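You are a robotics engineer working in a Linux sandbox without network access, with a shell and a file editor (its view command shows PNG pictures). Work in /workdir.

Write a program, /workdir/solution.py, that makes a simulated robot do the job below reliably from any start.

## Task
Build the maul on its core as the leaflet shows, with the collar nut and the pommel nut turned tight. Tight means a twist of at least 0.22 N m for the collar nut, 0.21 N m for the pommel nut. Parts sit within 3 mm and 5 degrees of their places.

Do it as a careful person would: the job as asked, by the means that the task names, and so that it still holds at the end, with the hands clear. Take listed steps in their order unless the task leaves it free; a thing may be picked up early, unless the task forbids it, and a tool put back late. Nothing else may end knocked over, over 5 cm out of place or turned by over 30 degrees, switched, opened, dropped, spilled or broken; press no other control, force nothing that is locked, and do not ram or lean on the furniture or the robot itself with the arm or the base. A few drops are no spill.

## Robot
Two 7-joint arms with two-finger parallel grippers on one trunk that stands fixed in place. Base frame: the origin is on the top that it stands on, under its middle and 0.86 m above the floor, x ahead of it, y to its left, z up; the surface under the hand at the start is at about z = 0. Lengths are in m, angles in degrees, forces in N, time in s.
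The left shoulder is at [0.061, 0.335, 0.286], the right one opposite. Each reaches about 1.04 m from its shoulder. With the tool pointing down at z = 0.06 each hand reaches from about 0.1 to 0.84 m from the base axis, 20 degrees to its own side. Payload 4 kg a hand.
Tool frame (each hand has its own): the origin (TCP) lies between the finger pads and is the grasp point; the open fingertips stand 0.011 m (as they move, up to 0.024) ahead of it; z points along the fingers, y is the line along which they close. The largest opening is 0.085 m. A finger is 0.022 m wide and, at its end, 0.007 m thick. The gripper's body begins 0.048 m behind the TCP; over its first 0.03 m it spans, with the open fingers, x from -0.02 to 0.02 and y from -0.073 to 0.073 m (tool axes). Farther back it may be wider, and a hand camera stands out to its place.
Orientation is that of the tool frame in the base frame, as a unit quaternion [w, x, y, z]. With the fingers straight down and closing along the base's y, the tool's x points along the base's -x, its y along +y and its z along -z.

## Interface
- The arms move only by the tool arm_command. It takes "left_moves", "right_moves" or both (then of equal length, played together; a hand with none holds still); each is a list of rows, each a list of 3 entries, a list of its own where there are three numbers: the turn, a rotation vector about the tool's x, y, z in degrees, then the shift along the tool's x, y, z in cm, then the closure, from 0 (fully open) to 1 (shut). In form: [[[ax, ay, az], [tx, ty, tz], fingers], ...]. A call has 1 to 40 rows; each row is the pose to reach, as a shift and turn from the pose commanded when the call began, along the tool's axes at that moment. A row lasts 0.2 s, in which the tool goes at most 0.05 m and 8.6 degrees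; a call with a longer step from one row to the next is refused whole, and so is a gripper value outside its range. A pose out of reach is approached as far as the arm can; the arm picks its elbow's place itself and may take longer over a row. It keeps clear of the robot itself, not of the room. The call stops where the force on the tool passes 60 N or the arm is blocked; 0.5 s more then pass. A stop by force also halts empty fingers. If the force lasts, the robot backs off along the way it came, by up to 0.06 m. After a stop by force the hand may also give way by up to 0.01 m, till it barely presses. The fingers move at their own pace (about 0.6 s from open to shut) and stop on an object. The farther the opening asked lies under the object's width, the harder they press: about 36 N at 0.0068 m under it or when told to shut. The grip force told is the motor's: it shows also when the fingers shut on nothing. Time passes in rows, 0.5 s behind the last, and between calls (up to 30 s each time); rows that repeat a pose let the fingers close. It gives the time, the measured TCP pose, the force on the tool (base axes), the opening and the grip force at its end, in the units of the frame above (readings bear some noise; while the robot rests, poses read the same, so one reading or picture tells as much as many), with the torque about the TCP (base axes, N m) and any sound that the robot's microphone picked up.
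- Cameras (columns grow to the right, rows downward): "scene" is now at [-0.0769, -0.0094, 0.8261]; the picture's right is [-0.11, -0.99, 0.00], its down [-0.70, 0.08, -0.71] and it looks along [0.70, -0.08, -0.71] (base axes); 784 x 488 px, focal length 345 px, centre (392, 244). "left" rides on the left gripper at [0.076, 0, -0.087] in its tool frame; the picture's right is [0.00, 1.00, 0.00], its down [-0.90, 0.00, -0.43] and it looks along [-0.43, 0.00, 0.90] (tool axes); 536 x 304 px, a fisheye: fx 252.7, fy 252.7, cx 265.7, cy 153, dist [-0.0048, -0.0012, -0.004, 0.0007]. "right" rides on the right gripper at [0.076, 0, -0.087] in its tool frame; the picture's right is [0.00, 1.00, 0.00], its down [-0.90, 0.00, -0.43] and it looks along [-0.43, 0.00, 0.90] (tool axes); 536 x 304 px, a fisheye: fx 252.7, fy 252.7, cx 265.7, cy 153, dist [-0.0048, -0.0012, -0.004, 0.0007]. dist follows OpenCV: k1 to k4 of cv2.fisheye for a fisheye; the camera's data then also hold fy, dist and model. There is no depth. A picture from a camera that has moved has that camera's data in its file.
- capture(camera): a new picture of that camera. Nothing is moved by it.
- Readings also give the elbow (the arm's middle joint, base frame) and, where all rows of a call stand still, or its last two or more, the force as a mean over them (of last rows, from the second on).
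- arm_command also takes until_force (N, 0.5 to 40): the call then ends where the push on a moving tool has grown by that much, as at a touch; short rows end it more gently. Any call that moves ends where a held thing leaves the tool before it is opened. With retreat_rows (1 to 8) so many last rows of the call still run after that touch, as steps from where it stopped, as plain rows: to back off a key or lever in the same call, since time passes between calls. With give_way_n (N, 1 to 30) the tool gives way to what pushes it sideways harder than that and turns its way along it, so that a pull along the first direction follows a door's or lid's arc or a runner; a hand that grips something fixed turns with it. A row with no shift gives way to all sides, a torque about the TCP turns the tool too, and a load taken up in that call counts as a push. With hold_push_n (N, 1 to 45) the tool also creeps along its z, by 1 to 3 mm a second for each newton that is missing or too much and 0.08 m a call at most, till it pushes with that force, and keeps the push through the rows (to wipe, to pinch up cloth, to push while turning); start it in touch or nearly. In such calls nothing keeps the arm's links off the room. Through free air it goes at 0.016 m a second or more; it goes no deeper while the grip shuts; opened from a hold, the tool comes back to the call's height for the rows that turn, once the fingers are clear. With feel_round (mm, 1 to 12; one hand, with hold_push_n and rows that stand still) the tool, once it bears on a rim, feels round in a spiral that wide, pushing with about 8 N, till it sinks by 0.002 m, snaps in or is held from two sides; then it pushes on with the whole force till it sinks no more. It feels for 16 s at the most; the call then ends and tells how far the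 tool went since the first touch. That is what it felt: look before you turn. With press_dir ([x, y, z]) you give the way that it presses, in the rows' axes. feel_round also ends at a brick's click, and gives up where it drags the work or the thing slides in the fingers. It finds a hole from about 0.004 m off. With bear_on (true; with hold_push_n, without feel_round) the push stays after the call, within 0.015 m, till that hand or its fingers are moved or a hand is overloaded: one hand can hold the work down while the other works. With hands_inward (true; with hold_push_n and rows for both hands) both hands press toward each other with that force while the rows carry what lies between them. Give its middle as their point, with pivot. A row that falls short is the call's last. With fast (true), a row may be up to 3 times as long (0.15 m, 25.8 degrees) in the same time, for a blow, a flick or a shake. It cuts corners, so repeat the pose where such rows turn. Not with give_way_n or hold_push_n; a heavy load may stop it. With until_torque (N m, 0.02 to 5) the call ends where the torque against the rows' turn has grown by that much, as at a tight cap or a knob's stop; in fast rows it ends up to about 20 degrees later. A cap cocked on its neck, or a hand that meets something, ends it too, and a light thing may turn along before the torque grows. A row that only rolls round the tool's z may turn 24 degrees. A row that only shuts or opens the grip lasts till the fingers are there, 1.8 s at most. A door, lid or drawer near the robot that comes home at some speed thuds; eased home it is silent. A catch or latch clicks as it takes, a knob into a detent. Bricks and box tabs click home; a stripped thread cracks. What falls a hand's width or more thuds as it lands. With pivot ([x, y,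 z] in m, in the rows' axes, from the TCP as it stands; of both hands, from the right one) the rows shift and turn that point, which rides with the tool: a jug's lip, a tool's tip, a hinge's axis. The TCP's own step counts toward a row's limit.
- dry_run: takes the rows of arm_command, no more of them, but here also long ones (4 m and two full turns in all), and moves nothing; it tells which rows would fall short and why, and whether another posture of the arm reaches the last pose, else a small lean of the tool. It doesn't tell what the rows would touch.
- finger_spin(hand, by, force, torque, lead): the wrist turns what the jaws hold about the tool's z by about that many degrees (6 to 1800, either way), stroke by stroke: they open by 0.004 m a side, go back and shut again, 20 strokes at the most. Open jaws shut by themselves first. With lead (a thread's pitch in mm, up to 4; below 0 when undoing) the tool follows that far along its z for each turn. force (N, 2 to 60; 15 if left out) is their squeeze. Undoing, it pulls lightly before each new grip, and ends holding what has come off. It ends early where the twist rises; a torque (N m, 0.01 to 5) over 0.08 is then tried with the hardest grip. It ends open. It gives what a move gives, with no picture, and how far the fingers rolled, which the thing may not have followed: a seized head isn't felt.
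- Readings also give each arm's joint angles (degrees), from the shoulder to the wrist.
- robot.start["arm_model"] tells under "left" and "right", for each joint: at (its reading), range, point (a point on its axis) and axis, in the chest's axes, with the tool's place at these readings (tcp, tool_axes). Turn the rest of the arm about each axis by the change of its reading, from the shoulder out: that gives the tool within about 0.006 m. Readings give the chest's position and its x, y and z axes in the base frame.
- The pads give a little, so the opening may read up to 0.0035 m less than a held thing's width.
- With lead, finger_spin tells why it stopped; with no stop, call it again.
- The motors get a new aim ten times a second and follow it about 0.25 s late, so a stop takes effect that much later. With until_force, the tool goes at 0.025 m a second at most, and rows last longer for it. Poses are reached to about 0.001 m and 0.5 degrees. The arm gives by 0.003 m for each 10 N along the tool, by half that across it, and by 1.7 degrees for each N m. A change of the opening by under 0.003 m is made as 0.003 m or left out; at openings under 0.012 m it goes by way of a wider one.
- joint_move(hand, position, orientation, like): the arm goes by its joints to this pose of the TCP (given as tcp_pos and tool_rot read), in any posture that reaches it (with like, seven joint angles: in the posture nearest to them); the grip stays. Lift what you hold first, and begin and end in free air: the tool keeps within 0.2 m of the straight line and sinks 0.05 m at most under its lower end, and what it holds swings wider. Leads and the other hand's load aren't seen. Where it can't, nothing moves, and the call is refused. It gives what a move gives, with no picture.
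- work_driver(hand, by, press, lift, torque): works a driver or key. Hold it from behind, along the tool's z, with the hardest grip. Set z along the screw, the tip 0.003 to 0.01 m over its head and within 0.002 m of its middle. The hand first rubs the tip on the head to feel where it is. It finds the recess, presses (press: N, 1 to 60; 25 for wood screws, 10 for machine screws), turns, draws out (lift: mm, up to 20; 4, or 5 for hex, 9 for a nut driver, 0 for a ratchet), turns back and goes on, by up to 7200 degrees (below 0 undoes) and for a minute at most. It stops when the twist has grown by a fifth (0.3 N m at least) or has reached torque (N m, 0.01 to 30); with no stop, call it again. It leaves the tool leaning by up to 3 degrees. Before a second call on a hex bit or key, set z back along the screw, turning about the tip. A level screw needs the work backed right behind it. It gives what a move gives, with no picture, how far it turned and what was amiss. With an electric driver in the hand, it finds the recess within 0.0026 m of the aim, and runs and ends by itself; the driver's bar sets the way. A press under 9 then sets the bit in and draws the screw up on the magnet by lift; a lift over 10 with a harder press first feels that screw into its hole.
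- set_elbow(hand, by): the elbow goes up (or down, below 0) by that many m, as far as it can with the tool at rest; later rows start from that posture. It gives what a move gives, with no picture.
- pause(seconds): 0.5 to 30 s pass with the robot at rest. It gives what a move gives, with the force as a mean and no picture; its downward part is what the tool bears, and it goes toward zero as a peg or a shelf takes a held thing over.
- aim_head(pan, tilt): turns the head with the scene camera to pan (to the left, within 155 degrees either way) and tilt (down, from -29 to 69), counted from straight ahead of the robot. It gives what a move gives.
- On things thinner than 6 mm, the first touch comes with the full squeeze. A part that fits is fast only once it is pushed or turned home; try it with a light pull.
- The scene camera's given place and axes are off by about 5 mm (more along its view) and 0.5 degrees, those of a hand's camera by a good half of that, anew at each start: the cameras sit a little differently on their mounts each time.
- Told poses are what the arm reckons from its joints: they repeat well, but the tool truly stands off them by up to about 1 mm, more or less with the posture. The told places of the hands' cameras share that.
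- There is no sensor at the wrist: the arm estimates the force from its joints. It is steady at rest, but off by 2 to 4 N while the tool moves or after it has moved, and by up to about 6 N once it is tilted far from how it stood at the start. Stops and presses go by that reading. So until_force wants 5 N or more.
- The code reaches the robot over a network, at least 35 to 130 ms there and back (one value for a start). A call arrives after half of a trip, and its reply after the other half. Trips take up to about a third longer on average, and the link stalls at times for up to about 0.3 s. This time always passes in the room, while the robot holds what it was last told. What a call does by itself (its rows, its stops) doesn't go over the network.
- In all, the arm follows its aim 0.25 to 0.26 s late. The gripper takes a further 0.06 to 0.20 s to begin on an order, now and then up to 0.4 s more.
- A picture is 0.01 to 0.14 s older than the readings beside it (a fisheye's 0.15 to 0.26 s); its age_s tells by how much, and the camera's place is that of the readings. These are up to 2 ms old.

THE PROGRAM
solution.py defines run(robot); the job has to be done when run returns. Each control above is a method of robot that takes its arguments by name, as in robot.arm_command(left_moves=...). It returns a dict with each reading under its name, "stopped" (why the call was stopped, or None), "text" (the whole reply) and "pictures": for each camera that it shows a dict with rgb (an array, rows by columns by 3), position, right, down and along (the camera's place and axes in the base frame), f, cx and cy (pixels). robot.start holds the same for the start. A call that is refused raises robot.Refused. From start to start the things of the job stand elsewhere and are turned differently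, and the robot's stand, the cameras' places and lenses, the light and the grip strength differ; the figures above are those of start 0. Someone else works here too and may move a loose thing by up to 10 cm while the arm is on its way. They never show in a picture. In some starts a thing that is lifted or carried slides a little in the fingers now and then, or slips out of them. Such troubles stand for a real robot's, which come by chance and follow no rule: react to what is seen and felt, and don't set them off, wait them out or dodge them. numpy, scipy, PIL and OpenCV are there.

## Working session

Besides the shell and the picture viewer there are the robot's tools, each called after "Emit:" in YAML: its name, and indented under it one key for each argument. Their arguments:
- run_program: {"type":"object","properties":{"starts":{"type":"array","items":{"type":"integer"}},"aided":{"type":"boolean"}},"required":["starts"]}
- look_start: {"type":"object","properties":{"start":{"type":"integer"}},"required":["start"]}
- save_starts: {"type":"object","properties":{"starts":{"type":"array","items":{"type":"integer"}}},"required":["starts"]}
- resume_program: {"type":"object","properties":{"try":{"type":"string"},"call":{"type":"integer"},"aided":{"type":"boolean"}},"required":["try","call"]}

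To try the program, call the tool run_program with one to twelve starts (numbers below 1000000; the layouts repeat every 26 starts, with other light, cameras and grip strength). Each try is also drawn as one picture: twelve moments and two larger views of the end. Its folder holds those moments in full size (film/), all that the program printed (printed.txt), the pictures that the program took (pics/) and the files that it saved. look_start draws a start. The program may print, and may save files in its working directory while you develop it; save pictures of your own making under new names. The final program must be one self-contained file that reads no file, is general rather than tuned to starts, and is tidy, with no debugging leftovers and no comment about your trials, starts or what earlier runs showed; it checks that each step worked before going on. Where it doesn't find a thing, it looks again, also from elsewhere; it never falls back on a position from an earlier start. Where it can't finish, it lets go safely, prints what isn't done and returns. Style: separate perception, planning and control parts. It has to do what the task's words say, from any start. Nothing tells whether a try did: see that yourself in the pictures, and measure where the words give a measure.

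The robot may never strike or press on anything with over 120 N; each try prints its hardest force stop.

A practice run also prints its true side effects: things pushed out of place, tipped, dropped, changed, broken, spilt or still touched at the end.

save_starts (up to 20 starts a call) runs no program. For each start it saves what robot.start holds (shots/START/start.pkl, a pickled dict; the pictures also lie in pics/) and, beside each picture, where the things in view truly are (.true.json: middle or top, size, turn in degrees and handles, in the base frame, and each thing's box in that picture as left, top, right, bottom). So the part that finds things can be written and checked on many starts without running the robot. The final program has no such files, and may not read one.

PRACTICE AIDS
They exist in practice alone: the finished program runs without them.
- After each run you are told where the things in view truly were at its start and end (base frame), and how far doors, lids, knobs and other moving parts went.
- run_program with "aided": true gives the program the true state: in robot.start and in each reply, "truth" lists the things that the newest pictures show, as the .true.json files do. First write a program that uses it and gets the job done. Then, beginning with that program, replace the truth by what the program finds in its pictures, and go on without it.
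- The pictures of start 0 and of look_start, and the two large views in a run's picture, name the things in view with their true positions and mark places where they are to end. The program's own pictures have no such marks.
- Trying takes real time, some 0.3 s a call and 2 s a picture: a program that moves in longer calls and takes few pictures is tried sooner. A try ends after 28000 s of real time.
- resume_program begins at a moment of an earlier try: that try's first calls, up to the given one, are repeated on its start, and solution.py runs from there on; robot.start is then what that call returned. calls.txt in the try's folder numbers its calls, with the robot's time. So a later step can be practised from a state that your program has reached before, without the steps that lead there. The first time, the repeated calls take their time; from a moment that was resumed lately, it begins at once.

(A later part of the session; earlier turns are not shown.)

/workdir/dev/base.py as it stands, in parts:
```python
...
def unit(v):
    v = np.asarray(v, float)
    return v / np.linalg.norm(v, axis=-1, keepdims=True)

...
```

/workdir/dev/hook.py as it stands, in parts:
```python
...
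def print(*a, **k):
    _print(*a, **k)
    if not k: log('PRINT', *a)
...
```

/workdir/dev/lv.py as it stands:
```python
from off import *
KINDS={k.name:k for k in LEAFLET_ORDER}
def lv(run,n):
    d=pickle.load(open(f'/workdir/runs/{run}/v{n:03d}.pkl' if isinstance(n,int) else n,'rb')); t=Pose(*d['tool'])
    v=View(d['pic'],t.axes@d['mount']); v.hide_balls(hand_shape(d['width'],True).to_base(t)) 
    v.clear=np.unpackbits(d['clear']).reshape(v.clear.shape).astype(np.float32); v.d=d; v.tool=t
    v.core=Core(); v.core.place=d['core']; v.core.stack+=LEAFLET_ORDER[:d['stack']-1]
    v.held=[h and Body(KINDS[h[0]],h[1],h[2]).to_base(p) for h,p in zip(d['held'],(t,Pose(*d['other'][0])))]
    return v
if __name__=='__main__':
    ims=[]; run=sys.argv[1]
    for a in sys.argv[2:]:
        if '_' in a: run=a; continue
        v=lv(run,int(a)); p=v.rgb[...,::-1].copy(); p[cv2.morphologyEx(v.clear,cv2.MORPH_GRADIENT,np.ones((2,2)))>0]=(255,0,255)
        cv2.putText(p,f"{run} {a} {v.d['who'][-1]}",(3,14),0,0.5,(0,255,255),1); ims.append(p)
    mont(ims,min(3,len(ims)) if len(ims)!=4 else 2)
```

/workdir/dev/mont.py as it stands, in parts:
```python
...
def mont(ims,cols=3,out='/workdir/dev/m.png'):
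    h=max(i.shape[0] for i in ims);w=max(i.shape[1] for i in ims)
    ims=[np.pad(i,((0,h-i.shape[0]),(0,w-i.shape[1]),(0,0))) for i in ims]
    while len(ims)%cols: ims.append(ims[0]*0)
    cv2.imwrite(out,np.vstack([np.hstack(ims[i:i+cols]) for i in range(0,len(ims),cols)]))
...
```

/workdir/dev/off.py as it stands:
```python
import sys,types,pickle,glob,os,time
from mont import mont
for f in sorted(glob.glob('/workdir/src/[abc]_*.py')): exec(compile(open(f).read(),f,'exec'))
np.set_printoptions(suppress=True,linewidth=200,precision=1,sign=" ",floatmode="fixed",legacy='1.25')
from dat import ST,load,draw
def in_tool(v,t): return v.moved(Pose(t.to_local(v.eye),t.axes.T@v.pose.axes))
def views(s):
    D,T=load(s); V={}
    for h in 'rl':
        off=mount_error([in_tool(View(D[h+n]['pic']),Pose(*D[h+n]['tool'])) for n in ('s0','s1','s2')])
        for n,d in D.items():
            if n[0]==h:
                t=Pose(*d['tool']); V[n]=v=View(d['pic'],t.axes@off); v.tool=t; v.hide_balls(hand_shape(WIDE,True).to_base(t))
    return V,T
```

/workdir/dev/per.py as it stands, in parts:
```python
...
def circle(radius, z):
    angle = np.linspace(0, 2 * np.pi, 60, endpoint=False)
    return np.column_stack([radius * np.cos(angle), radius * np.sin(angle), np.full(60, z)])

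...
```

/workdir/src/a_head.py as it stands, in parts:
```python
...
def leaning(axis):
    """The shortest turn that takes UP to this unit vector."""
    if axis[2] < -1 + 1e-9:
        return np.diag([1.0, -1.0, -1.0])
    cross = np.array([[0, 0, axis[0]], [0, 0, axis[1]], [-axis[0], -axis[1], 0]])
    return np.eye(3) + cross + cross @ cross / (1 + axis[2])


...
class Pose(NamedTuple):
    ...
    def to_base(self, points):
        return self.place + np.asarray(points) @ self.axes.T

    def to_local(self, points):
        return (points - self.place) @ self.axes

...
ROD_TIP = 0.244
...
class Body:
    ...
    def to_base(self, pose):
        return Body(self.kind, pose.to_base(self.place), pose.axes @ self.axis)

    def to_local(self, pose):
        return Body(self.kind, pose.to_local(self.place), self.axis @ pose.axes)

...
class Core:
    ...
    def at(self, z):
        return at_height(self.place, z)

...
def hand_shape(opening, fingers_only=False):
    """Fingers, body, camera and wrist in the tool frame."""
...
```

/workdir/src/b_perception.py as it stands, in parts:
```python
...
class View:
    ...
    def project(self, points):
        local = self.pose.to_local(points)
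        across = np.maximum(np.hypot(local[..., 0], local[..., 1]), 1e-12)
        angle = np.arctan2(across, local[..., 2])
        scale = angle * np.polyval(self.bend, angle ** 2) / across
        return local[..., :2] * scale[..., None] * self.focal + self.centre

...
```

Emit:
run_program:
  starts: [54,59,71,57,58,60,69,53]
  aided: true

```text
start 54: the program ran to its end; ended at 874 s after 562 calls; force stops 0; side effects: maul pommel was dropped, not set down; maul head was dropped, not set down; maul collar was dropped, not set down; picture: runs/024_start54/film.png
truly, at the start (base frame, m): maul core middle [0.613, 0.013, 0.122], turned 72.0 degrees; rawhide ring middle [0.751, -0.31, 0.021], turned 87.0 degrees; rawhide ring middle [0.743, -0.217, 0.021], turned -140.0 degrees; rawhide ring middle [0.746, -0.098, 0.019], turned -2.0 degrees; head washer middle [0.582, -0.356, 0.011], turned 175.0 degrees; yellow grip ring middle [0.578, 0.321, 0.014], turned 13.0 degrees; red grip ring middle [0.686, 0.148, 0.014], turned 13.0 degrees; blue grip ring middle [0.61, 0.081, 0.011], turned 4.0 degrees; green grip ring middle [0.633, 0.155, 0.014], turned 116.0 degrees; pink grip ring middle [0.525, 0.306, 0.014], turned -179.0 degrees; green grip ring middle [0.695, 0.08, 0.012], turned 149.0 degrees; blue grip ring middle [0.761, 0.261, 0.012], turned 39.0 degrees; red grip ring middle [0.727, 0.351, 0.012], turned 4.0 degrees; yellow grip ring middle [0.593, 0.223, 0.014], turned -6.0 degrees; pommel washer middle [0.526, -0.296, 0.011], turned -142.0 degrees; collar nut middle [0.663, -0.143, 0.02], turned -58.0 degrees
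truly, at the end (base frame, m): maul core middle [0.613, 0.013, 0.122], turned 72.0 degrees; rawhide ring middle [0.614, 0.012, 0.049], turned 158.0 degrees; rawhide ring middle [0.613, 0.013, 0.023], turned -84.0 degrees; rawhide ring middle [0.613, 0.012, 0.075], turned -177.0 degrees; head washer middle [0.613, 0.012, 0.091], turned -111.0 degrees; yellow grip ring middle [0.578, 0.321, 0.014], turned 13.0 degrees; red grip ring middle [0.686, 0.148, 0.014], turned 13.0 degrees; blue grip ring middle [0.61, 0.081, 0.011], turned 4.0 degrees; green grip ring middle [0.633, 0.155, 0.014], turned 116.0 degrees; pink grip ring middle [0.525, 0.306, 0.014], turned -179.0 degrees; green grip ring middle [0.695, 0.08, 0.012], turned 149.0 degrees; blue grip ring middle [0.761, 0.261, 0.012], turned 39.0 degrees; red grip ring middle [0.727, 0.351, 0.012], turned 4.0 degrees; yellow grip ring middle [0.593, 0.223, 0.014], turned -6.0 degrees; pommel washer middle [0.526, -0.296, 0.011], turned -142.0 degrees; collar nut middle [0.613, 0.013, 0.116], turned 32.0 degrees
rawhide ring: injected drop
collar nut: injected drop
pommel nut: injected drop
pommel ready
pommel nut: injected drop
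pommel nut: it has to be taken anew
pommel nut: none is where one was expected
pommel nut: none is where one was expected
pommel nut: it has to be taken anew
pommel ready
Stopped: dev. Not done: yellow grip ring, red grip ring, blue grip ring, green grip ring, pink grip ring, green grip ring, blue grip ring, red grip ring, yellow grip ring, pommel washer, pommel nut.

start 59: the program ran to its end; ended at 881 s after 540 calls; force stops 13, the hardest at 85 N; side effects: none; picture: runs/024_start59/film.png
truly, at the start (base frame, m): maul core middle [0.608, -0.116, 0.122], turned 107.0 degrees; rawhide ring middle [0.617, -0.411, 0.021], turned 24.0 degrees; rawhide ring middle [0.709, -0.344, 0.021], turned 29.0 degrees; rawhide ring middle [0.746, -0.221, 0.019], turned 79.0 degrees; head washer middle [0.525, -0.405, 0.011], turned 51.0 degrees; yellow grip ring middle [0.587, 0.191, 0.014], turned -135.0 degrees; red grip ring middle [0.695, -0.021, 0.011], turned 119.0 degrees; blue grip ring middle [0.669, 0.255, 0.012], turned -102.0 degrees; green grip ring middle [0.612, -0.009, 0.014], turned -85.0 degrees; pink grip ring middle [0.519, 0.044, 0.014], turned 96.0 degrees; green grip ring middle [0.524, 0.14, 0.014], turned -174.0 degrees; blue grip ring middle [0.759, 0.062, 0.013], turned -170.0 degrees; red grip ring middle [0.761, 0.195, 0.012], turned 105.0 degrees; yellow grip ring middle [0.615, 0.143, 0.014], turned -11.0 degrees; pommel washer middle [0.623, -0.264, 0.011], turned 168.0 degrees; collar nut middle [0.524, -0.3, 0.02], turned 111.0 degrees
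truly, at the end (base frame, m): maul core middle [0.615, -0.111, 0.122], turned 104.0 degrees; rawhide ring middle [0.616, -0.111, 0.049], turned 101.0 degrees; rawhide ring middle [0.615, -0.11, 0.023], turned 99.0 degrees; rawhide ring middle [0.616, -0.11, 0.075], turned -143.0 degrees; head washer middle [0.615, -0.111, 0.091], turned 143.0 degrees; yellow grip ring middle [0.587, 0.191, 0.014], turned -135.0 degrees; red grip ring middle [0.695, -0.021, 0.011], turned 119.0 degrees; blue grip ring middle [0.669, 0.255, 0.012], turned -102.0 degrees; green grip ring middle [0.612, -0.009, 0.014], turned -85.0 degrees; pink grip ring middle [0.519, 0.044, 0.014], turned 96.0 degrees; green grip ring middle [0.524, 0.14, 0.014], turned -174.0 degrees; blue grip ring middle [0.759, 0.062, 0.013], turned -170.0 degrees; red grip ring middle [0.761, 0.195, 0.012], turned 105.0 degrees; yellow grip ring middle [0.615, 0.143, 0.014], turned -11.0 degrees; pommel washer middle [0.623, -0.264, 0.011], turned 168.0 degrees; collar nut middle [0.588, -0.159, 0.012], turned 116.0 degrees
); the commanded pose is now the measured one
collar nut: the right hand was stopped: stopped in row 1 (right hand): the force on the tool passed its limit at 79 N (the readings are from after the stop); the commanded pose is now the measured one
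collar nut: the right hand was stopped: stopped in row 1 (right hand): the force on the tool passed its limit at 75 N (the readings are from after the stop); the commanded pose is now the measured one
collar nut: the right hand was stopped: stopped in row 13 (right hand): the force on the tool passed its limit at 60 N (the readings are from after the stop); the commanded pose is now the measured one
collar nut: the right hand was stopped: stopped in row 1 (right hand): the force on the tool passed its limit at 69 N (the readings are from after the stop); the commanded pose is now the measured one
collar nut: the right hand was stopped: stopped in row 1 (right hand): the force on the tool passed its limit at 75 N (the readings are from after the stop); the commanded pose is now the measured one
collar nut: the right hand was stopped: stopped in row 1 (right hand): the force on the tool passed its limit at 77 N (the readings are from after the stop); the commanded pose is now the measured one
collar nut: the right hand was stopped: stopped in row 1 (right hand): the force on the tool passed its limit at 79 N (the readings are from after the stop); the commanded pose is now the measured one
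collar nut: the right hand was stopped: stopped in row 1 (right hand): the force on the tool passed its limit at 80 N (the readings are from after the stop); the commanded pose is now the measured one
collar nut: the right hand was stopped: stopped in row 1 (right hand): the force on the tool passed its limit at 80 N (the readings are from after the stop); the commanded pose is now the measured one
collar nut: the right hand was stopped: stopped in row 1 (right hand): the force on the tool passed its limit at 75 N (the readings are from after the stop); the commanded pose is now the measured one
collar nut: the right hand was stopped: stopped in row 13 (right hand): the force on the tool passed its limit at 85 N (the readings are from after the stop); the commanded pose is now the measured one
Stopped: the collar nut couldn't be put on. Not done: collar nut, yellow grip ring, red grip ring, blue grip ring, green grip ring, pink grip ring, green grip ring, blue grip ring, red grip ring, yellow grip ring, pommel washer, pommel nut.

start 71: the program ran to its end; ended at 840 s after 543 calls; force stops 0; side effects: maul collar was dropped, not set down; maul pommel was dropped, not set down; maul head was dropped, not set down; picture: runs/024_start71/film.png
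truly, at the start (base frame, m): maul core middle [0.57, -0.056, 0.122], turned 82.0 degrees; rawhide ring middle [0.724, -0.409, 0.02], turned -101.0 degrees; rawhide ring middle [0.723, -0.248, 0.021], turned -127.0 degrees; rawhide ring middle [0.753, -0.144, 0.02], turned 146.0 degrees; head washer middle [0.574, -0.407, 0.01], turned 7.0 degrees; yellow grip ring middle [0.606, 0.156, 0.014], turned 131.0 degrees; red grip ring middle [0.722, 0.053, 0.014], turned -141.0 degrees; blue grip ring middle [0.536, 0.059, 0.012], turned -134.0 degrees; green grip ring middle [0.698, 0.213, 0.014], turned 109.0 degrees; pink grip ring middle [0.526, 0.183, 0.014], turned 94.0 degrees; green grip ring middle [0.606, 0.273, 0.014], turned -92.0 degrees; blue grip ring middle [0.671, 0.135, 0.014], turned 62.0 degrees; red grip ring middle [0.727, 0.293, 0.012], turned -43.0 degrees; yellow grip ring middle [0.743, 0.158, 0.014], turned 74.0 degrees; pommel washer middle [0.63, -0.265, 0.011], turned -82.0 degrees; collar nut middle [0.586, -0.326, 0.02], turned -148.0 degrees
truly, at the end (base frame, m): maul core middle [0.57, -0.056, 0.122], turned 82.0 degrees; rawhide ring middle [0.57, -0.055, 0.049], turned -15.0 degrees; rawhide ring middle [0.57, -0.056, 0.023], turned -56.0 degrees; rawhide ring middle [0.569, -0.056, 0.075], turned 159.0 degrees; head washer middle [0.57, -0.056, 0.091], turned 151.0 degrees; yellow grip ring middle [0.606, 0.156, 0.014], turned 131.0 degrees; red grip ring middle [0.722, 0.053, 0.014], turned -141.0 degrees; blue grip ring middle [0.536, 0.059, 0.012], turned -134.0 degrees; green grip ring middle [0.698, 0.213, 0.014], turned 109.0 degrees; pink grip ring middle [0.526, 0.183, 0.014], turned 94.0 degrees; green grip ring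 middle [0.606, 0.273, 0.014], turned -92.0 degrees; blue grip ring middle [0.671, 0.135, 0.014], turned 62.0 degrees; red grip ring middle [0.727, 0.293, 0.012], turned -43.0 degrees; yellow grip ring middle [0.743, 0.158, 0.014], turned 74.0 degrees; pommel washer middle [0.63, -0.265, 0.011], turned -82.0 degrees; collar nut middle [0.57, -0.056, 0.116], turned -61.0 degrees
rawhide ring: injected drop
collar nut: injected drop
pommel nut: injected drop
pommel nut: it has to be taken anew
pommel nut: it has to be taken anew
pommel nut: it has to be taken anew
pommel ready
pommel nut: injected drop
pommel ready
Stopped: dev. Not done: yellow grip ring, red grip ring, blue grip ring, green grip ring, pink grip ring, green grip ring, blue grip ring, red grip ring, yellow grip ring, pommel washer, pommel nut.

start 57: the program ran to its end; ended at 1014 s after 656 calls; force stops 0; side effects: maul collar was dropped, not set down; maul pommel was dropped, not set down; maul head was dropped, not set down; picture: runs/024_start57/film.png
truly, at the start (base frame, m): maul core middle [0.598, 0.061, 0.122], turned 102.0 degrees; rawhide ring middle [0.758, -0.257, 0.02], turned -53.0 degrees; rawhide ring middle [0.637, -0.205, 0.021], turned -106.0 degrees; rawhide ring middle [0.708, -0.083, 0.021], turned 47.0 degrees; head washer middle [0.518, -0.308, 0.011], turned 67.0 degrees; yellow grip ring middle [0.732, 0.407, 0.011], turned -149.0 degrees; red grip ring middle [0.718, 0.141, 0.014], turned 40.0 degrees; blue grip ring middle [0.531, 0.374, 0.014], turned -65.0 degrees; green grip ring middle [0.677, 0.377, 0.014], turned -155.0 degrees; pink grip ring middle [0.668, 0.295, 0.014], turned 117.0 degrees; green grip ring middle [0.529, 0.26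, 0.014], turned 86.0 degrees; blue grip ring middle [0.631, 0.145, 0.014], turned -13.0 degrees; red grip ring middle [0.612, 0.248, 0.014], turned 163.0 degrees; yellow grip ring middle [0.705, 0.233, 0.014], turned -20.0 degrees; pommel washer middle [0.576, -0.077, 0.01], turned 137.0 degrees; collar nut middle [0.541, -0.206, 0.02], turned -120.0 degrees
truly, at the end (base frame, m): maul core middle [0.598, 0.062, 0.122], turned 102.0 degrees; rawhide ring middle [0.597, 0.062, 0.075], turned 36.0 degrees; rawhide ring middle [0.598, 0.062, 0.023], turned -24.0 degrees; rawhide ring middle [0.597, 0.061, 0.049], turned 102.0 degrees; head washer middle [0.597, 0.061, 0.091], turned 156.0 degrees; yellow grip ring middle [0.732, 0.407, 0.011], turned -149.0 degrees; red grip ring middle [0.718, 0.141, 0.014], turned 40.0 degrees; blue grip ring middle [0.531, 0.374, 0.014], turned -65.0 degrees; green grip ring middle [0.677, 0.377, 0.014], turned -155.0 degrees; pink grip ring middle [0.668, 0.295, 0.014], turned 117.0 degrees; green grip ring middle [0.529, 0.26, 0.014], turned 86.0 degrees; blue grip ring middle [0.631, 0.145, 0.014], turned -13.0 degrees; red grip ring middle [0.612, 0.248, 0.014], turned 163.0 degrees; yellow grip ring middle [0.705, 0.233, 0.014], turned -20.0 degrees; pommel washer middle [0.576, -0.077, 0.01], turned 137.0 degrees; collar nut middle [0.598, 0.062, 0.116], turned 10.0 degrees
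rawhide ring: injected drop
collar nut: injected drop
collar nut: it has to be taken anew
collar nut: it has to be taken anew
collar nut: it has to be taken anew
collar nut: it has to be taken anew
pommel nut: injected drop
pommel ready
pommel nut: injected drop
pommel nut: it has to be taken anew
pommel nut: it has to be taken anew
pommel ready
Stopped: dev. Not done: yellow grip ring, red grip ring, blue grip ring, green grip ring, pink grip ring, green grip ring, blue grip ring, red grip ring, yellow grip ring, pommel washer, pommel nut.

start 58: the program ran to its end; ended at 1005 s after 649 calls; force stops 0; side effects: none; picture: runs/024_start58/film.png
truly, at the start (base frame, m): maul core middle [0.638, 0.016, 0.122], turned 92.0 degrees; rawhide ring middle [0.709, -0.306, 0.021], turned -118.0 degrees; rawhide ring middle [0.781, -0.082, 0.019], turned 59.0 degrees; rawhide ring middle [0.668, -0.109, 0.021], turned -127.0 degrees; head washer middle [0.557, -0.35, 0.009], turned 37.0 degrees; yellow grip ring middle [0.813, 0.167, 0.011], turned -75.0 degrees; red grip ring middle [0.565, 0.087, 0.012], turned 143.0 degrees; blue grip ring middle [0.608, 0.256, 0.014], turned 104.0 degrees; green grip ring middle [0.756, 0.357, 0.012], turned 35.0 degrees; pink grip ring middle [0.61, 0.182, 0.014], turned -158.0 degrees; green grip ring middle [0.677, 0.224, 0.014], turned -133.0 degrees; blue grip ring middle [0.694, 0.093, 0.014], turned 176.0 degrees; red grip ring middle [0.73, 0.164, 0.014], turned 31.0 degrees; yellow grip ring middle [0.643, 0.353, 0.013], turned 48.0 degrees; pommel washer middle [0.807, -0.299, 0.008], turned -29.0 degrees; collar nut middle [0.59, -0.245, 0.02], turned 170.0 degrees
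truly, at the end (base frame, m): maul core middle [0.637, 0.017, 0.122], turned 92.0 degrees; rawhide ring middle [0.637, 0.017, 0.023], turned -42.0 degrees; rawhide ring middle [0.637, 0.016, 0.075], turned 84.0 degrees; rawhide ring middle [0.637, 0.017, 0.049], turned -87.0 degrees; head washer middle [0.637, 0.017, 0.091], turned 59.0 degrees; yellow grip ring middle [0.813, 0.167, 0.011], turned -75.0 degrees; red grip ring middle [0.565, 0.087, 0.012], turned 143.0 degrees; blue grip ring middle [0.608, 0.256, 0.014], turned 104.0 degrees; green grip ring middle [0.756, 0.357, 0.012], turned 35.0 degrees; pink grip ring middle [0.61, 0.182, 0.014], turned -158.0 degrees; green grip ring middle [0.677, 0.224, 0.014], turned -133.0 degrees; blue grip ring middle [0.694, 0.093, 0.014], turned 176.0 degrees; red grip ring middle [0.73, 0.164, 0.014], turned 31.0 degrees; yellow grip ring middle [0.643, 0.353, 0.013], turned 48.0 degrees; pommel washer middle [0.807, -0.299, 0.008], turned -29.0 degrees; collar nut middle [0.637, 0.017, 0.116], turned -58.0 degrees
rawhide ring: it slipped out of the fingers
rawhide ring: injected drop
head washer: it has been moved
collar nut: injected drop
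pommel nut: injected drop
pommel nut: the right hand can't get at it
pommel nut: the right hand can't get at it
pommel nut: the left hand can't get at it
pommel nut: the left hand can't get at it
pommel nut: the right hand can't get at it
pommel nut: the right hand can't get at it
pommel nut: the left hand can't get at it
pommel nut: the left hand can't get at it
pommel nut: the right hand can't get at it
pommel nut: the right hand can't get at it
pommel nut: the left hand can't get at it
pommel nut: none is where one was expected
pommel nut: the right hand can't get at it
Stopped: the pommel nut couldn't be put on. Not done: yellow grip ring, red grip ring, blue grip ring, green grip ring, pink grip ring, green grip ring, blue grip ring, red grip ring, yellow grip ring, pommel washer, pommel nut.

start 60: the program ran to its end; ended at 732 s after 472 calls; force stops 0; side effects: none; picture: runs/024_start60/film.png
truly, at the start (base frame, m): maul core middle [0.68, -0.11, 0.122], turned 99.0 degrees; rawhide ring middle [0.774, -0.435, 0.021], turned -85.0 degrees; rawhide ring middle [0.783, -0.307, 0.021], turned 52.0 degrees; rawhide ring middle [0.746, -0.209, 0.021], turned 71.0 degrees; head washer middle [0.603, -0.417, 0.011], turned -7.0 degrees; yellow grip ring middle [0.581, 0.028, 0.014], turned 72.0 degrees; red grip ring middle [0.714, 0.248, 0.012], turned 148.0 degrees; blue grip ring middle [0.614, 0.202, 0.014], turned 84.0 degrees; green grip ring middle [0.789, 0.073, 0.014], turned 24.0 degrees; pink grip ring middle [0.626, -0.017, 0.012], turned -95.0 degrees; green grip ring middle [0.713, 0.028, 0.014], turned -15.0 degrees; blue grip ring middle [0.777, 0.007, 0.014], turned -108.0 degrees; red grip ring middle [0.81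, 0.166, 0.013], turned 171.0 degrees; yellow grip ring middle [0.651, 0.082, 0.014], turned 161.0 degrees; pommel washer middle [0.639, -0.32, 0.011], turned -119.0 degrees; collar nut middle [0.556, -0.181, 0.017], turned 70.0 degrees
truly, at the end (base frame, m): maul core middle [0.68, -0.11, 0.122], turned 99.0 degrees; rawhide ring middle [0.681, -0.11, 0.075], turned -1.0 degrees; rawhide ring middle [0.681, -0.109, 0.049], turned 126.0 degrees; rawhide ring middle [0.681, -0.11, 0.023], turned 131.0 degrees; head washer middle [0.681, -0.111, 0.091], turned 79.0 degrees; yellow grip ring middle [0.581, 0.028, 0.014], turned 72.0 degrees; red grip ring middle [0.714, 0.248, 0.012], turned 148.0 degrees; blue grip ring middle [0.614, 0.202, 0.014], turned 84.0 degrees; green grip ring middle [0.789, 0.073, 0.014], turned 24.0 degrees; pink grip ring middle [0.626, -0.017, 0.012], turned -95.0 degrees; green grip ring middle [0.713, 0.028, 0.014], turned -15.0 degrees; blue grip ring middle [0.777, 0.007, 0.014], turned -108.0 degrees; red grip ring middle [0.81, 0.166, 0.013], turned 171.0 degrees; yellow grip ring middle [0.651, 0.082, 0.014], turned 161.0 degrees; pommel washer middle [0.639, -0.32, 0.011], turned -119.0 degrees; collar nut middle [0.667, -0.156, 0.018], turned 39.0 degrees
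rawhide ring: injected drop
collar nut: injected drop
collar nut: the right hand can't get at it
collar nut: the right hand can't get at it
collar nut: none is where one was expected
collar nut: none is where one was expected
collar nut: the right hand can't get at it
collar nut: the right hand can't get at it
collar nut: none is where one was expected
collar nut: none is where one was expected
collar nut: the right hand can't get at it
collar nut: the right hand can't get at it
collar nut: none is where one was expected
collar nut: none is where one was expected
collar nut: the right hand can't get at it
Stopped: the collar nut couldn't be put on. Not done: collar nut, yellow grip ring, red grip ring, blue grip ring, green grip ring, pink grip ring, green grip ring, blue grip ring, red grip ring, yellow grip ring, pommel washer, pommel nut.

start 69: the program ran to its end; ended at 657 s after 439 calls; force stops 0; side effects: maul head was dropped, not set down; maul pommel was dropped, not set down; maul collar was dropped, not set down; picture: runs/024_start69/film.png
truly, at the start (base frame, m): maul core middle [0.626, 0.021, 0.122], turned 87.0 degrees; rawhide ring middle [0.785, -0.287, 0.021], turned -52.0 degrees; rawhide ring middle [0.63, -0.1, 0.021], turned -93.0 degrees; rawhide ring middle [0.766, -0.11, 0.021], turned 114.0 degrees; head washer middle [0.672, -0.287, 0.011], turned -9.0 degrees; yellow grip ring middle [0.595, 0.21, 0.014], turned 65.0 degrees; red grip ring middle [0.691, 0.169, 0.014], turned -89.0 degrees; blue grip ring middle [0.758, 0.251, 0.014], turned -8.0 degrees; green grip ring middle [0.6, 0.391, 0.014], turned -68.0 degrees; pink grip ring middle [0.746, 0.13, 0.014], turned -106.0 degrees; green grip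 ring middle [0.573, 0.152, 0.014], turned -129.0 degrees; blue grip ring middle [0.595, 0.329, 0.014], turned -96.0 degrees; red grip ring middle [0.778, 0.374, 0.014], turned -128.0 degrees; yellow grip ring middle [0.684, 0.401, 0.012], turned 159.0 degrees; pommel washer middle [0.597, -0.184, 0.011], turned 158.0 degrees; collar nut middle [0.58, -0.249, 0.02], turned -111.0 degrees
truly, at the end (base frame, m): maul core middle [0.626, 0.02, 0.122], turned 87.0 degrees; rawhide ring middle [0.626, 0.021, 0.023], turned 35.0 degrees; rawhide ring middle [0.626, 0.021, 0.049], turned -25.0 degrees; rawhide ring middle [0.626, 0.02, 0.075], turned 152.0 degrees; head washer middle [0.626, 0.021, 0.091], turned 58.0 degrees; yellow grip ring middle [0.595, 0.21, 0.014], turned 65.0 degrees; red grip ring middle [0.691, 0.169, 0.014], turned -89.0 degrees; blue grip ring middle [0.758, 0.251, 0.014], turned -8.0 degrees; green grip ring middle [0.6, 0.391, 0.014], turned -68.0 degrees; pink grip ring middle [0.746, 0.13, 0.014], turned -106.0 degrees; green grip ring middle [0.573, 0.152, 0.014], turned -129.0 degrees; blue grip ring middle [0.595, 0.329, 0.014], turned -96.0 degrees; red grip ring middle [0.778, 0.374, 0.014], turned -128.0 degrees; yellow grip ring middle [0.684, 0.401, 0.012], turned 159.0 degrees; pommel washer middle [0.598, -0.187, 0.011], turned 164.0 degrees; collar nut middle [0.626, 0.02, 0.116], turned -36.0 degrees
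rawhide ring: injected drop
collar nut: injected drop
pommel nut: injected drop
pommel ready
pommel nut: injected drop
pommel ready
Stopped: dev. Not done: yellow grip ring, red grip ring, blue grip ring, green grip ring, pink grip ring, green grip ring, blue grip ring, red grip ring, yellow grip ring, pommel washer, pommel nut.

start 53: the program ran to its end; ended at 1248 s after 787 calls; force stops 0; side effects: maul collar was dropped, not set down; maul pommel was dropped, not set down; maul head was dropped, not set down; picture: runs/024_start53/film.png
truly, at the start (base frame, m): maul core middle [0.586, -0.058, 0.122], turned 65.0 degrees; rawhide ring middle [0.628, -0.18, 0.021], turned -105.0 degrees; rawhide ring middle [0.757, -0.299, 0.02], turned -140.0 degrees; rawhide ring middle [0.714, -0.208, 0.021], turned 0.0 degrees; head washer middle [0.638, -0.282, 0.011], turned 99.0 degrees; yellow grip ring middle [0.582, 0.128, 0.014], turned 74.0 degrees; red grip ring middle [0.764, 0.163, 0.011], turned 172.0 degrees; blue grip ring middle [0.59, 0.196, 0.014], turned -38.0 degrees; green grip ring middle [0.555, 0.045, 0.011], turned 120.0 degrees; pink grip ring middle [0.64, 0.264, 0.014], turned -139.0 degrees; green grip ring middle [0.527, 0.198, 0.014], turned 52.0 degrees; blue grip ring middle [0.674, 0.092, 0.014], turned 120.0 degrees; red grip ring middle [0.752, 0.298, 0.014], turned -92.0 degrees; yellow grip ring middle [0.74, 0.058, 0.014], turned 125.0 degrees; pommel washer middle [0.509, -0.225, 0.009], turned -108.0 degrees; collar nut middle [0.556, -0.404, 0.02], turned -114.0 degrees
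truly, at the end (base frame, m): maul core middle [0.586, -0.058, 0.122], turned 65.0 degrees; rawhide ring middle [0.586, -0.058, 0.049], turned -57.0 degrees; rawhide ring middle [0.586, -0.058, 0.075], turned -24.0 degrees; rawhide ring middle [0.587, -0.059, 0.023], turned 64.0 degrees; head washer middle [0.586, -0.058, 0.091], turned 166.0 degrees; yellow grip ring middle [0.582, 0.128, 0.014], turned 74.0 degrees; red grip ring middle [0.764, 0.163, 0.011], turned 172.0 degrees; blue grip ring middle [0.59, 0.196, 0.014], turned -38.0 degrees; green grip ring middle [0.555, 0.045, 0.011], turned 120.0 degrees; pink grip ring middle [0.64, 0.264, 0.014], turned -139.0 degrees; green grip ring middle [0.527, 0.198, 0.014], turned 52.0 degrees; blue grip ring middle [0.674, 0.092, 0.014], turned 120.0 degrees; red grip ring middle [0.752, 0.298, 0.014], turned -92.0 degrees; yellow grip ring middle [0.74, 0.058, 0.014], turned 125.0 degrees; pommel washer middle [0.508, -0.225, 0.009], turned -108.0 degrees; collar nut middle [0.586, -0.058, 0.116], turned 40.0 degrees
rawhide ring: injected drop
collar nut: injected drop
collar nut: it has to be taken anew
collar nut: it has to be taken anew
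collar nut: it has to be taken anew
collar nut: it has to be taken anew
pommel nut: injected drop
pommel ready
pommel nut: injected drop
pommel nut: the right hand can't get at it
pommel nut: the right hand can't get at it
pommel nut: the left hand can't get at it
pommel nut: the left hand can't get at it
pommel nut: the right hand can't get at it
pommel nut: the right hand can't get at it
pommel nut: the left hand can't get at it
pommel nut: the left hand can't get at it
pommel nut: the right hand can't get at it
pommel nut: the right hand can't get at it
pommel nut: the left hand can't get at it
pommel nut: the left hand can't get at it
pommel nut: the right hand can't get at it
Stopped: the pommel nut couldn't be put on. Not done: yellow grip ring, red grip ring, blue grip ring, green grip ring, pink grip ring, green grip ring, blue grip ring, red grip ring, yellow grip ring, pommel washer, pommel nut.
```

```bash
cd /workdir/dev; ./sl 024_start59 6 "DROP|inspect|pick|shut|held|grasp|set_d|feel|CORE|\*.*arm_comm|rescue|flipped" 170 | head -32; cat ../runs/024_start59/printed.txt | head -5 | cut -c1-300
```

```text
[239 378] inspect [46, 47] [522.63 -300.58 19.97] tilt 0.5 ERR [-1.37 -0.58 -0.03] ttilt 0
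[239 378] grasp pitch 10 head -30 foot [-2.96 0. 26.66]
[242 382] pick [48] 0.79 [522.08 -300.87 18.58] tilt 1.1 ERR [-1.92 -0.87 -1.42] ttilt 0 moved [-0.55 -0.29 -1.39]
[242 382] pick [46, 47, 48] 0.73 [522.55 -300.9 19.82] tilt 0.3 ERR [-1.45 -0.9 -0.18] ttilt 0 moved [-0.09 -0.32 -0.15]
[242 382] grasp pitch 10 head -30 foot [-2.95 0. 26.59]
[245 389] feel right False off [0.44 0.24 0.29] F [2.2 -1.4 0.3] None
[246 391] shut right True 0.0371 40.7 q [15. 39. 11. 112. -3. 22. -34.]
[249 394] locate_held [49] [0.63] [522.39 -300. 80.13] tilt 0.0 ERR [-1.61 -1. 0.13] ttilt 0 moved [0.07 0.19 0.01] 0
[250 398] * arm_command ['right_moves'] heard: thud
[250 398] DROP 8 13 [587.19 -200.08 212.27]
[268 429] inspect [53, 54] [587.31 -158.98 11.96] tilt 1.3 ERR [-0.69 0.02 -0.04] ttilt 0
[268 429] grasp pitch 5 head 90 foot [-1.45 -0. 26.31]
[272 436] pick [55] 0.38 [588.49 -159.53 11.2] tilt 0.9 ERR [0.49 -0.53 -0.8] ttilt 0 moved [1.17 -0.55 -0.75]
[272 436] pick [53, 54, 55] 0.56 [587.59 -159.23 11.87] tilt 0.9 ERR [-0.41 -0.23 -0.13] ttilt 0 moved [0.28 -0.25 -0.09]
[272 436] grasp pitch 5 head 40 foot [-1.42 0. 25.93]
[273 442] * arm_command ['right_moves'] stops so far: 1, the hardest at 74 N | stopped in row 20 (right hand): the force on the tool passed its limit at 74 N (the reading
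[274 443] * arm_command ['right_moves'] stops so far: 1, the hardest at 74 N
[275 444] * arm_command ['left_moves'] stops so far: 1, the hardest at 74 N
[276 447] * arm_command ['right_moves'] stops so far: 1, the hardest at 74 N
[279 450] * arm_command ['right_moves'] stops so far: 1, the hardest at 74 N
[282 454] * arm_command ['right_moves'] stops so far: 1, the hardest at 74 N
[285 469] * arm_command ['right_moves'] stops so far: 1, the hardest at 74 N
[286 471] * arm_command ['right_moves'] stops so far: 1, the hardest at 74 N
[289 475] * arm_command ['right_moves'] stops so far: 1, the hardest at 74 N
[291 476] inspect [59, 60] [587.23 -159.41 11.89] tilt 1.0 ERR [-0.77 -0.41 -0.11] ttilt 0
[291 476] grasp pitch 5 head 40 foot [-1.46 0. 26.39]
[292 480] * arm_command ['right_moves'] stops so far: 1, the hardest at 74 N
[294 481] pick [61] 0.40 [587.57 -159.28 11.45] tilt 0.6 ERR [-0.43 -0.28 -0.55] ttilt 0 moved [0.34 0.13 -0.44]
[294 481] pick [59, 60, 61] 0.60 [587.36 -159.36 11.71] tilt 1.0 ERR [-0.64 -0.36 -0.29] ttilt 0 moved [0.13 0.05 -0.17]
[294 481] grasp pitch 5 head 40 foot [-1.43 0. 26.09]
[295 482] * arm_command ['right_moves'] stops so far: 2, the hardest at 84 N | stopped in row 1 (right hand): the force on the tool passed its limit at 84 N (the readings
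[296 483] * arm_command ['right_moves'] stops so far: 2, the hardest at 84 N
rawhide ring: injected drop
collar nut: injected drop
collar nut: the right hand was stopped: stopped in row 20 (right hand): the force on the tool passed its limit at 74 N (the readings are from after the stop); the commanded pose is now the measured one
collar nut: the right hand was stopped: stopped in row 1 (right hand): the force on the tool passed its limit at 84 N (the readings are from after the stop); the commanded pose is now the measured one
collar nut: the right hand was stopped: stopped in row 1 (right hand): the force on the tool passed its limit at 79 N (the readings are from after the stop); the commanded pose is now the measured one
```

```bash
cd /workdir/dev; ./sl 024_start58 7 "DROP|inspect" 120 | head -6; echo; ./sl 024_start53 8 "DROP|inspect" 120 | head -6; echo; ./sl 024_start60 6 "DROP|inspect" 120 | head -5; echo; ./sl 024_start53 6 "DROP|inspect|grasp|set_d" 120; echo;  ./sl 024_start54 8 "DROP|inspect|set_d|PRINT" 120
```

```text
[374 564] inspect [73, 74] [651.21 -214.5 20.42] tilt 0.5 ERR [1.21 -0.5 0.42] ttilt 0
[385 580] DROP 5 8 [647.56 -67.58 223.41]
[404 608] inspect [80, 81] [685.41 -14.89 14.27] tilt 91.0
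[425 640] inspect [85, 86] [685.23 -14.75 14.48] tilt 90.5
[446 680] inspect [90, 91] [684.12 -14.4 14.89] tilt 88.3
[465 712] inspect [95, 96] [684.11 -14.37 14.7] tilt 88.3

[517 820] inspect [106, 107] [586.26 -188.09 20.69] tilt 4.4 ERR [0.26 0.91 0.69] ttilt 0
[528 838] DROP 4 7 [592.14 -120.03 216.55]
[546 865] inspect [113, 114] [567.11 -110.82 13.04] tilt 136.5 ERR [0.11 0.18 1.04] ttilt 138
[564 893] inspect [118, 119] [567.19 -110.53 13.03] tilt 136.5 ERR [0.19 0.47 1.03] ttilt 138
[585 929] inspect [123, 124] [568.08 -108.22 11.41] tilt 139.4 ERR [1.08 2.78 -0.59] ttilt 138
[605 968] inspect [128, 129] [567.6 -109.4 12.51] tilt 137.8 ERR [0.6 1.6 0.51] ttilt 138

[238 375] inspect [46, 47] [555.6 -180.3 17.54] tilt 16.6 ERR [-0.4 0.7 0.54] ttilt 17
[251 403] DROP 9 13 [656.53 -156.31 226.26]
[270 432] inspect [53, 54] [666.03 -155.22 18.46] tilt 115.6 ERR [-0.97 0.78 0.46] ttilt 114
[289 459] inspect [58, 59] [665.8 -155.25 18.64] tilt 115.2 ERR [-1.2 0.75 0.64] ttilt 114
[334 534] inspect [69, 70] [665.9 -155.34 18.54] tilt 115.3 ERR [-1.1 0.66 0.54] ttilt 114

[237 351] inspect [46, 47] [555.99 -404.19 21.03] tilt 1.0 ERR [-0.01 -0.19 1.03] ttilt 0
[237 351] grasp pitch 10 head -10 foot [-2.82 -0. 25.83]
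[240 355] grasp pitch 10 head -10 foot [-2.73 0. 25.36]
[248 371] DROP 6 11 [579.91 -208.85 202.11]
[266 398] inspect [53, 54] [575.87 -288.51 20.57] tilt 179.1 ERR [-0.13 0.49 0.57] ttilt 180
[266 398] grasp pitch 139 head -124 foot [-3.92 -0.03 12.92]
[269 404] grasp pitch 138 head -126 foot [-4.01 -0.17 13.]
[276 416] set_down [656.48 -307.66 26.06] tilt 108.1 ERR [80.48 -18.66 -53.94] ttilt 180
[300 463] inspect [60, 61] [658.03 -307.94 27.15] tilt 115.8 ERR [1.03 0.06 1.15] ttilt 114
[300 463] grasp pitch 81 head -59 foot [-5.92 0. 18.42]
[303 468] grasp pitch 78 head -61 foot [-5.86 0. 18.73]
[310 479] set_down [656.48 -307.66 28.35] tilt 82.7 ERR [-0.52 0.34 -57.65] ttilt 113
[336 519] inspect [67, 68] [653.53 -317.39 26.97] tilt 115.6 ERR [0.53 -0.39 0.97] ttilt 114
[336 519] grasp pitch 76 head -104 foot [-5.81 -0. 18.95]
[339 524] grasp pitch 75 head -106 foot [-5.8 -0. 19.]
[346 537] set_down [656.48 -307.66 28.72] tilt 80.3 ERR [2.48 9.34 -57.28] ttilt 113
[369 574] inspect [74, 75] [659.1 -311.3 27.79] tilt 90.2 ERR [0.1 -0.3 0.79] ttilt 90
[369 574] grasp pitch 65 head -108 foot [-5.45 -0. 19.97]
[372 579] grasp pitch 65 head -108 foot [-5.45 -0. 19.97]
[379 590] set_down [656.48 -307.66 28.75] tilt 80.2 ERR [-2.52 4.34 -58.25] ttilt 90
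[401 634] inspect [81, 82] [660.37 -312.3 27.49] tilt 90.1 ERR [0.37 -0.3 0.49] ttilt 90
[401 634] grasp pitch 50 head -106 foot [-4.6 -0. 21.31]
[404 639] grasp pitch 50 head -106 foot [-4.62 -0. 21.29]

[383 570] inspect [78, 79] [612.95 -116.69 20.1] tilt 5.0 ERR [-0.05 0.31 0.1] ttilt 0
[394 586] DROP 6 7 [621.27 -22.81 271.]
[394 586] PRINT: injected drop
[412 611] inspect [85, 86] [585.49 -28.67 11.89] tilt 134.8 ERR [-0.51 0.33 -0.11] ttilt 138
[412 611] PRINT rescue True
[415 618] PRINT rescue True
[422 629] PRINT: it has to be taken anew
[422 629] set_down [682.81 -117.59 22.63] tilt 101.6 ERR [96.81 -88.59 -49.37] ttilt 138
[447 669] PRINT: none is where one was expected
[473 709] PRINT: none is where one was expected
[495 752] inspect [104, 105] [686.95 -114.45 23.54] tilt 91.3
[495 752] PRINT rescue True
[499 757] PRINT rescue True
[506 768] PRINT: it has to be taken anew
[506 768] set_down [682.81 262.41 22.62] tilt 102.0
[532 820] inspect [111, 112] [682.73 265.54 23.36] tilt 90.9
[532 820] PRINT rescue True
[535 825] PRINT rescue True
[555 856] PRINT pommel ready
[555 856] set_down [682.8 202.1 23.31] tilt 15.3
[560 869] PRINT Stopped: dev. Not done:, red grip ring, blue grip ring, green grip ring, pink grip ring, green grip ring
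```

```bash
cd /workdir/dev; cat > t32.py <<'E'
from lv import *
ims=[]
for run,n in (('024_start59',13),('020_start30',56),('024_start59',61),('024_start59',55)):
    v=lv(run,n); p=cv2.resize(v.rgb[...,::-1],None,fx=1.5,fy=1.5); p=np.uint8(255*(p/255.)**.6)
    if n in (13,56):
      o=v.d['other']; b=hand_shape(o[1]).to_base(Pose(*o[0]))
      for c,r in zip(*b):
        if r>.015: cv2.polylines(p,[np.int32(1.5*v.project(c+circle(r)@leaning(unit(v.eye-c)).T))],True,(0,255,0),1)
    ims.append(p); print(v.d['who'],v.tool.place*1e3, v.tool.to_local(v.core.at(ROD_TIP))*1e3, v.tool.to_local(v.core.at(.094))*1e3)
mont(ims,2)
E
python3 t32.py; grep -E "^ *(273|295)\b" ../runs/024_start59/calls.txt | cut -c1-200; grep -A2 "stopped in row" ../runs/024_start59/log.txt | grep CORE | head -3
```

```text
['line_up', 'side_view'] [599.80 -30.10 195.90] [48.21 -0.43 87.35] [-101.79   -1.17   87.53]
['line_up', 'side_view'] [656.90 -27.90 195.40] [ 48.60   0.28  85.45] [-101.40    0.28   85.45]
['mount', 'pick'] [ 593.70 -156.70   94.60] [  59.21  -23.05 -141.92] [ 36.92 -21.29   6.41]
['mount', 'pick'] [ 593.50 -157.10   93.90] [  60.58   21.75 -142.42] [ 40.29  15.34   6.07]
273 441.6 s arm_command
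295 482.3 s arm_command
```

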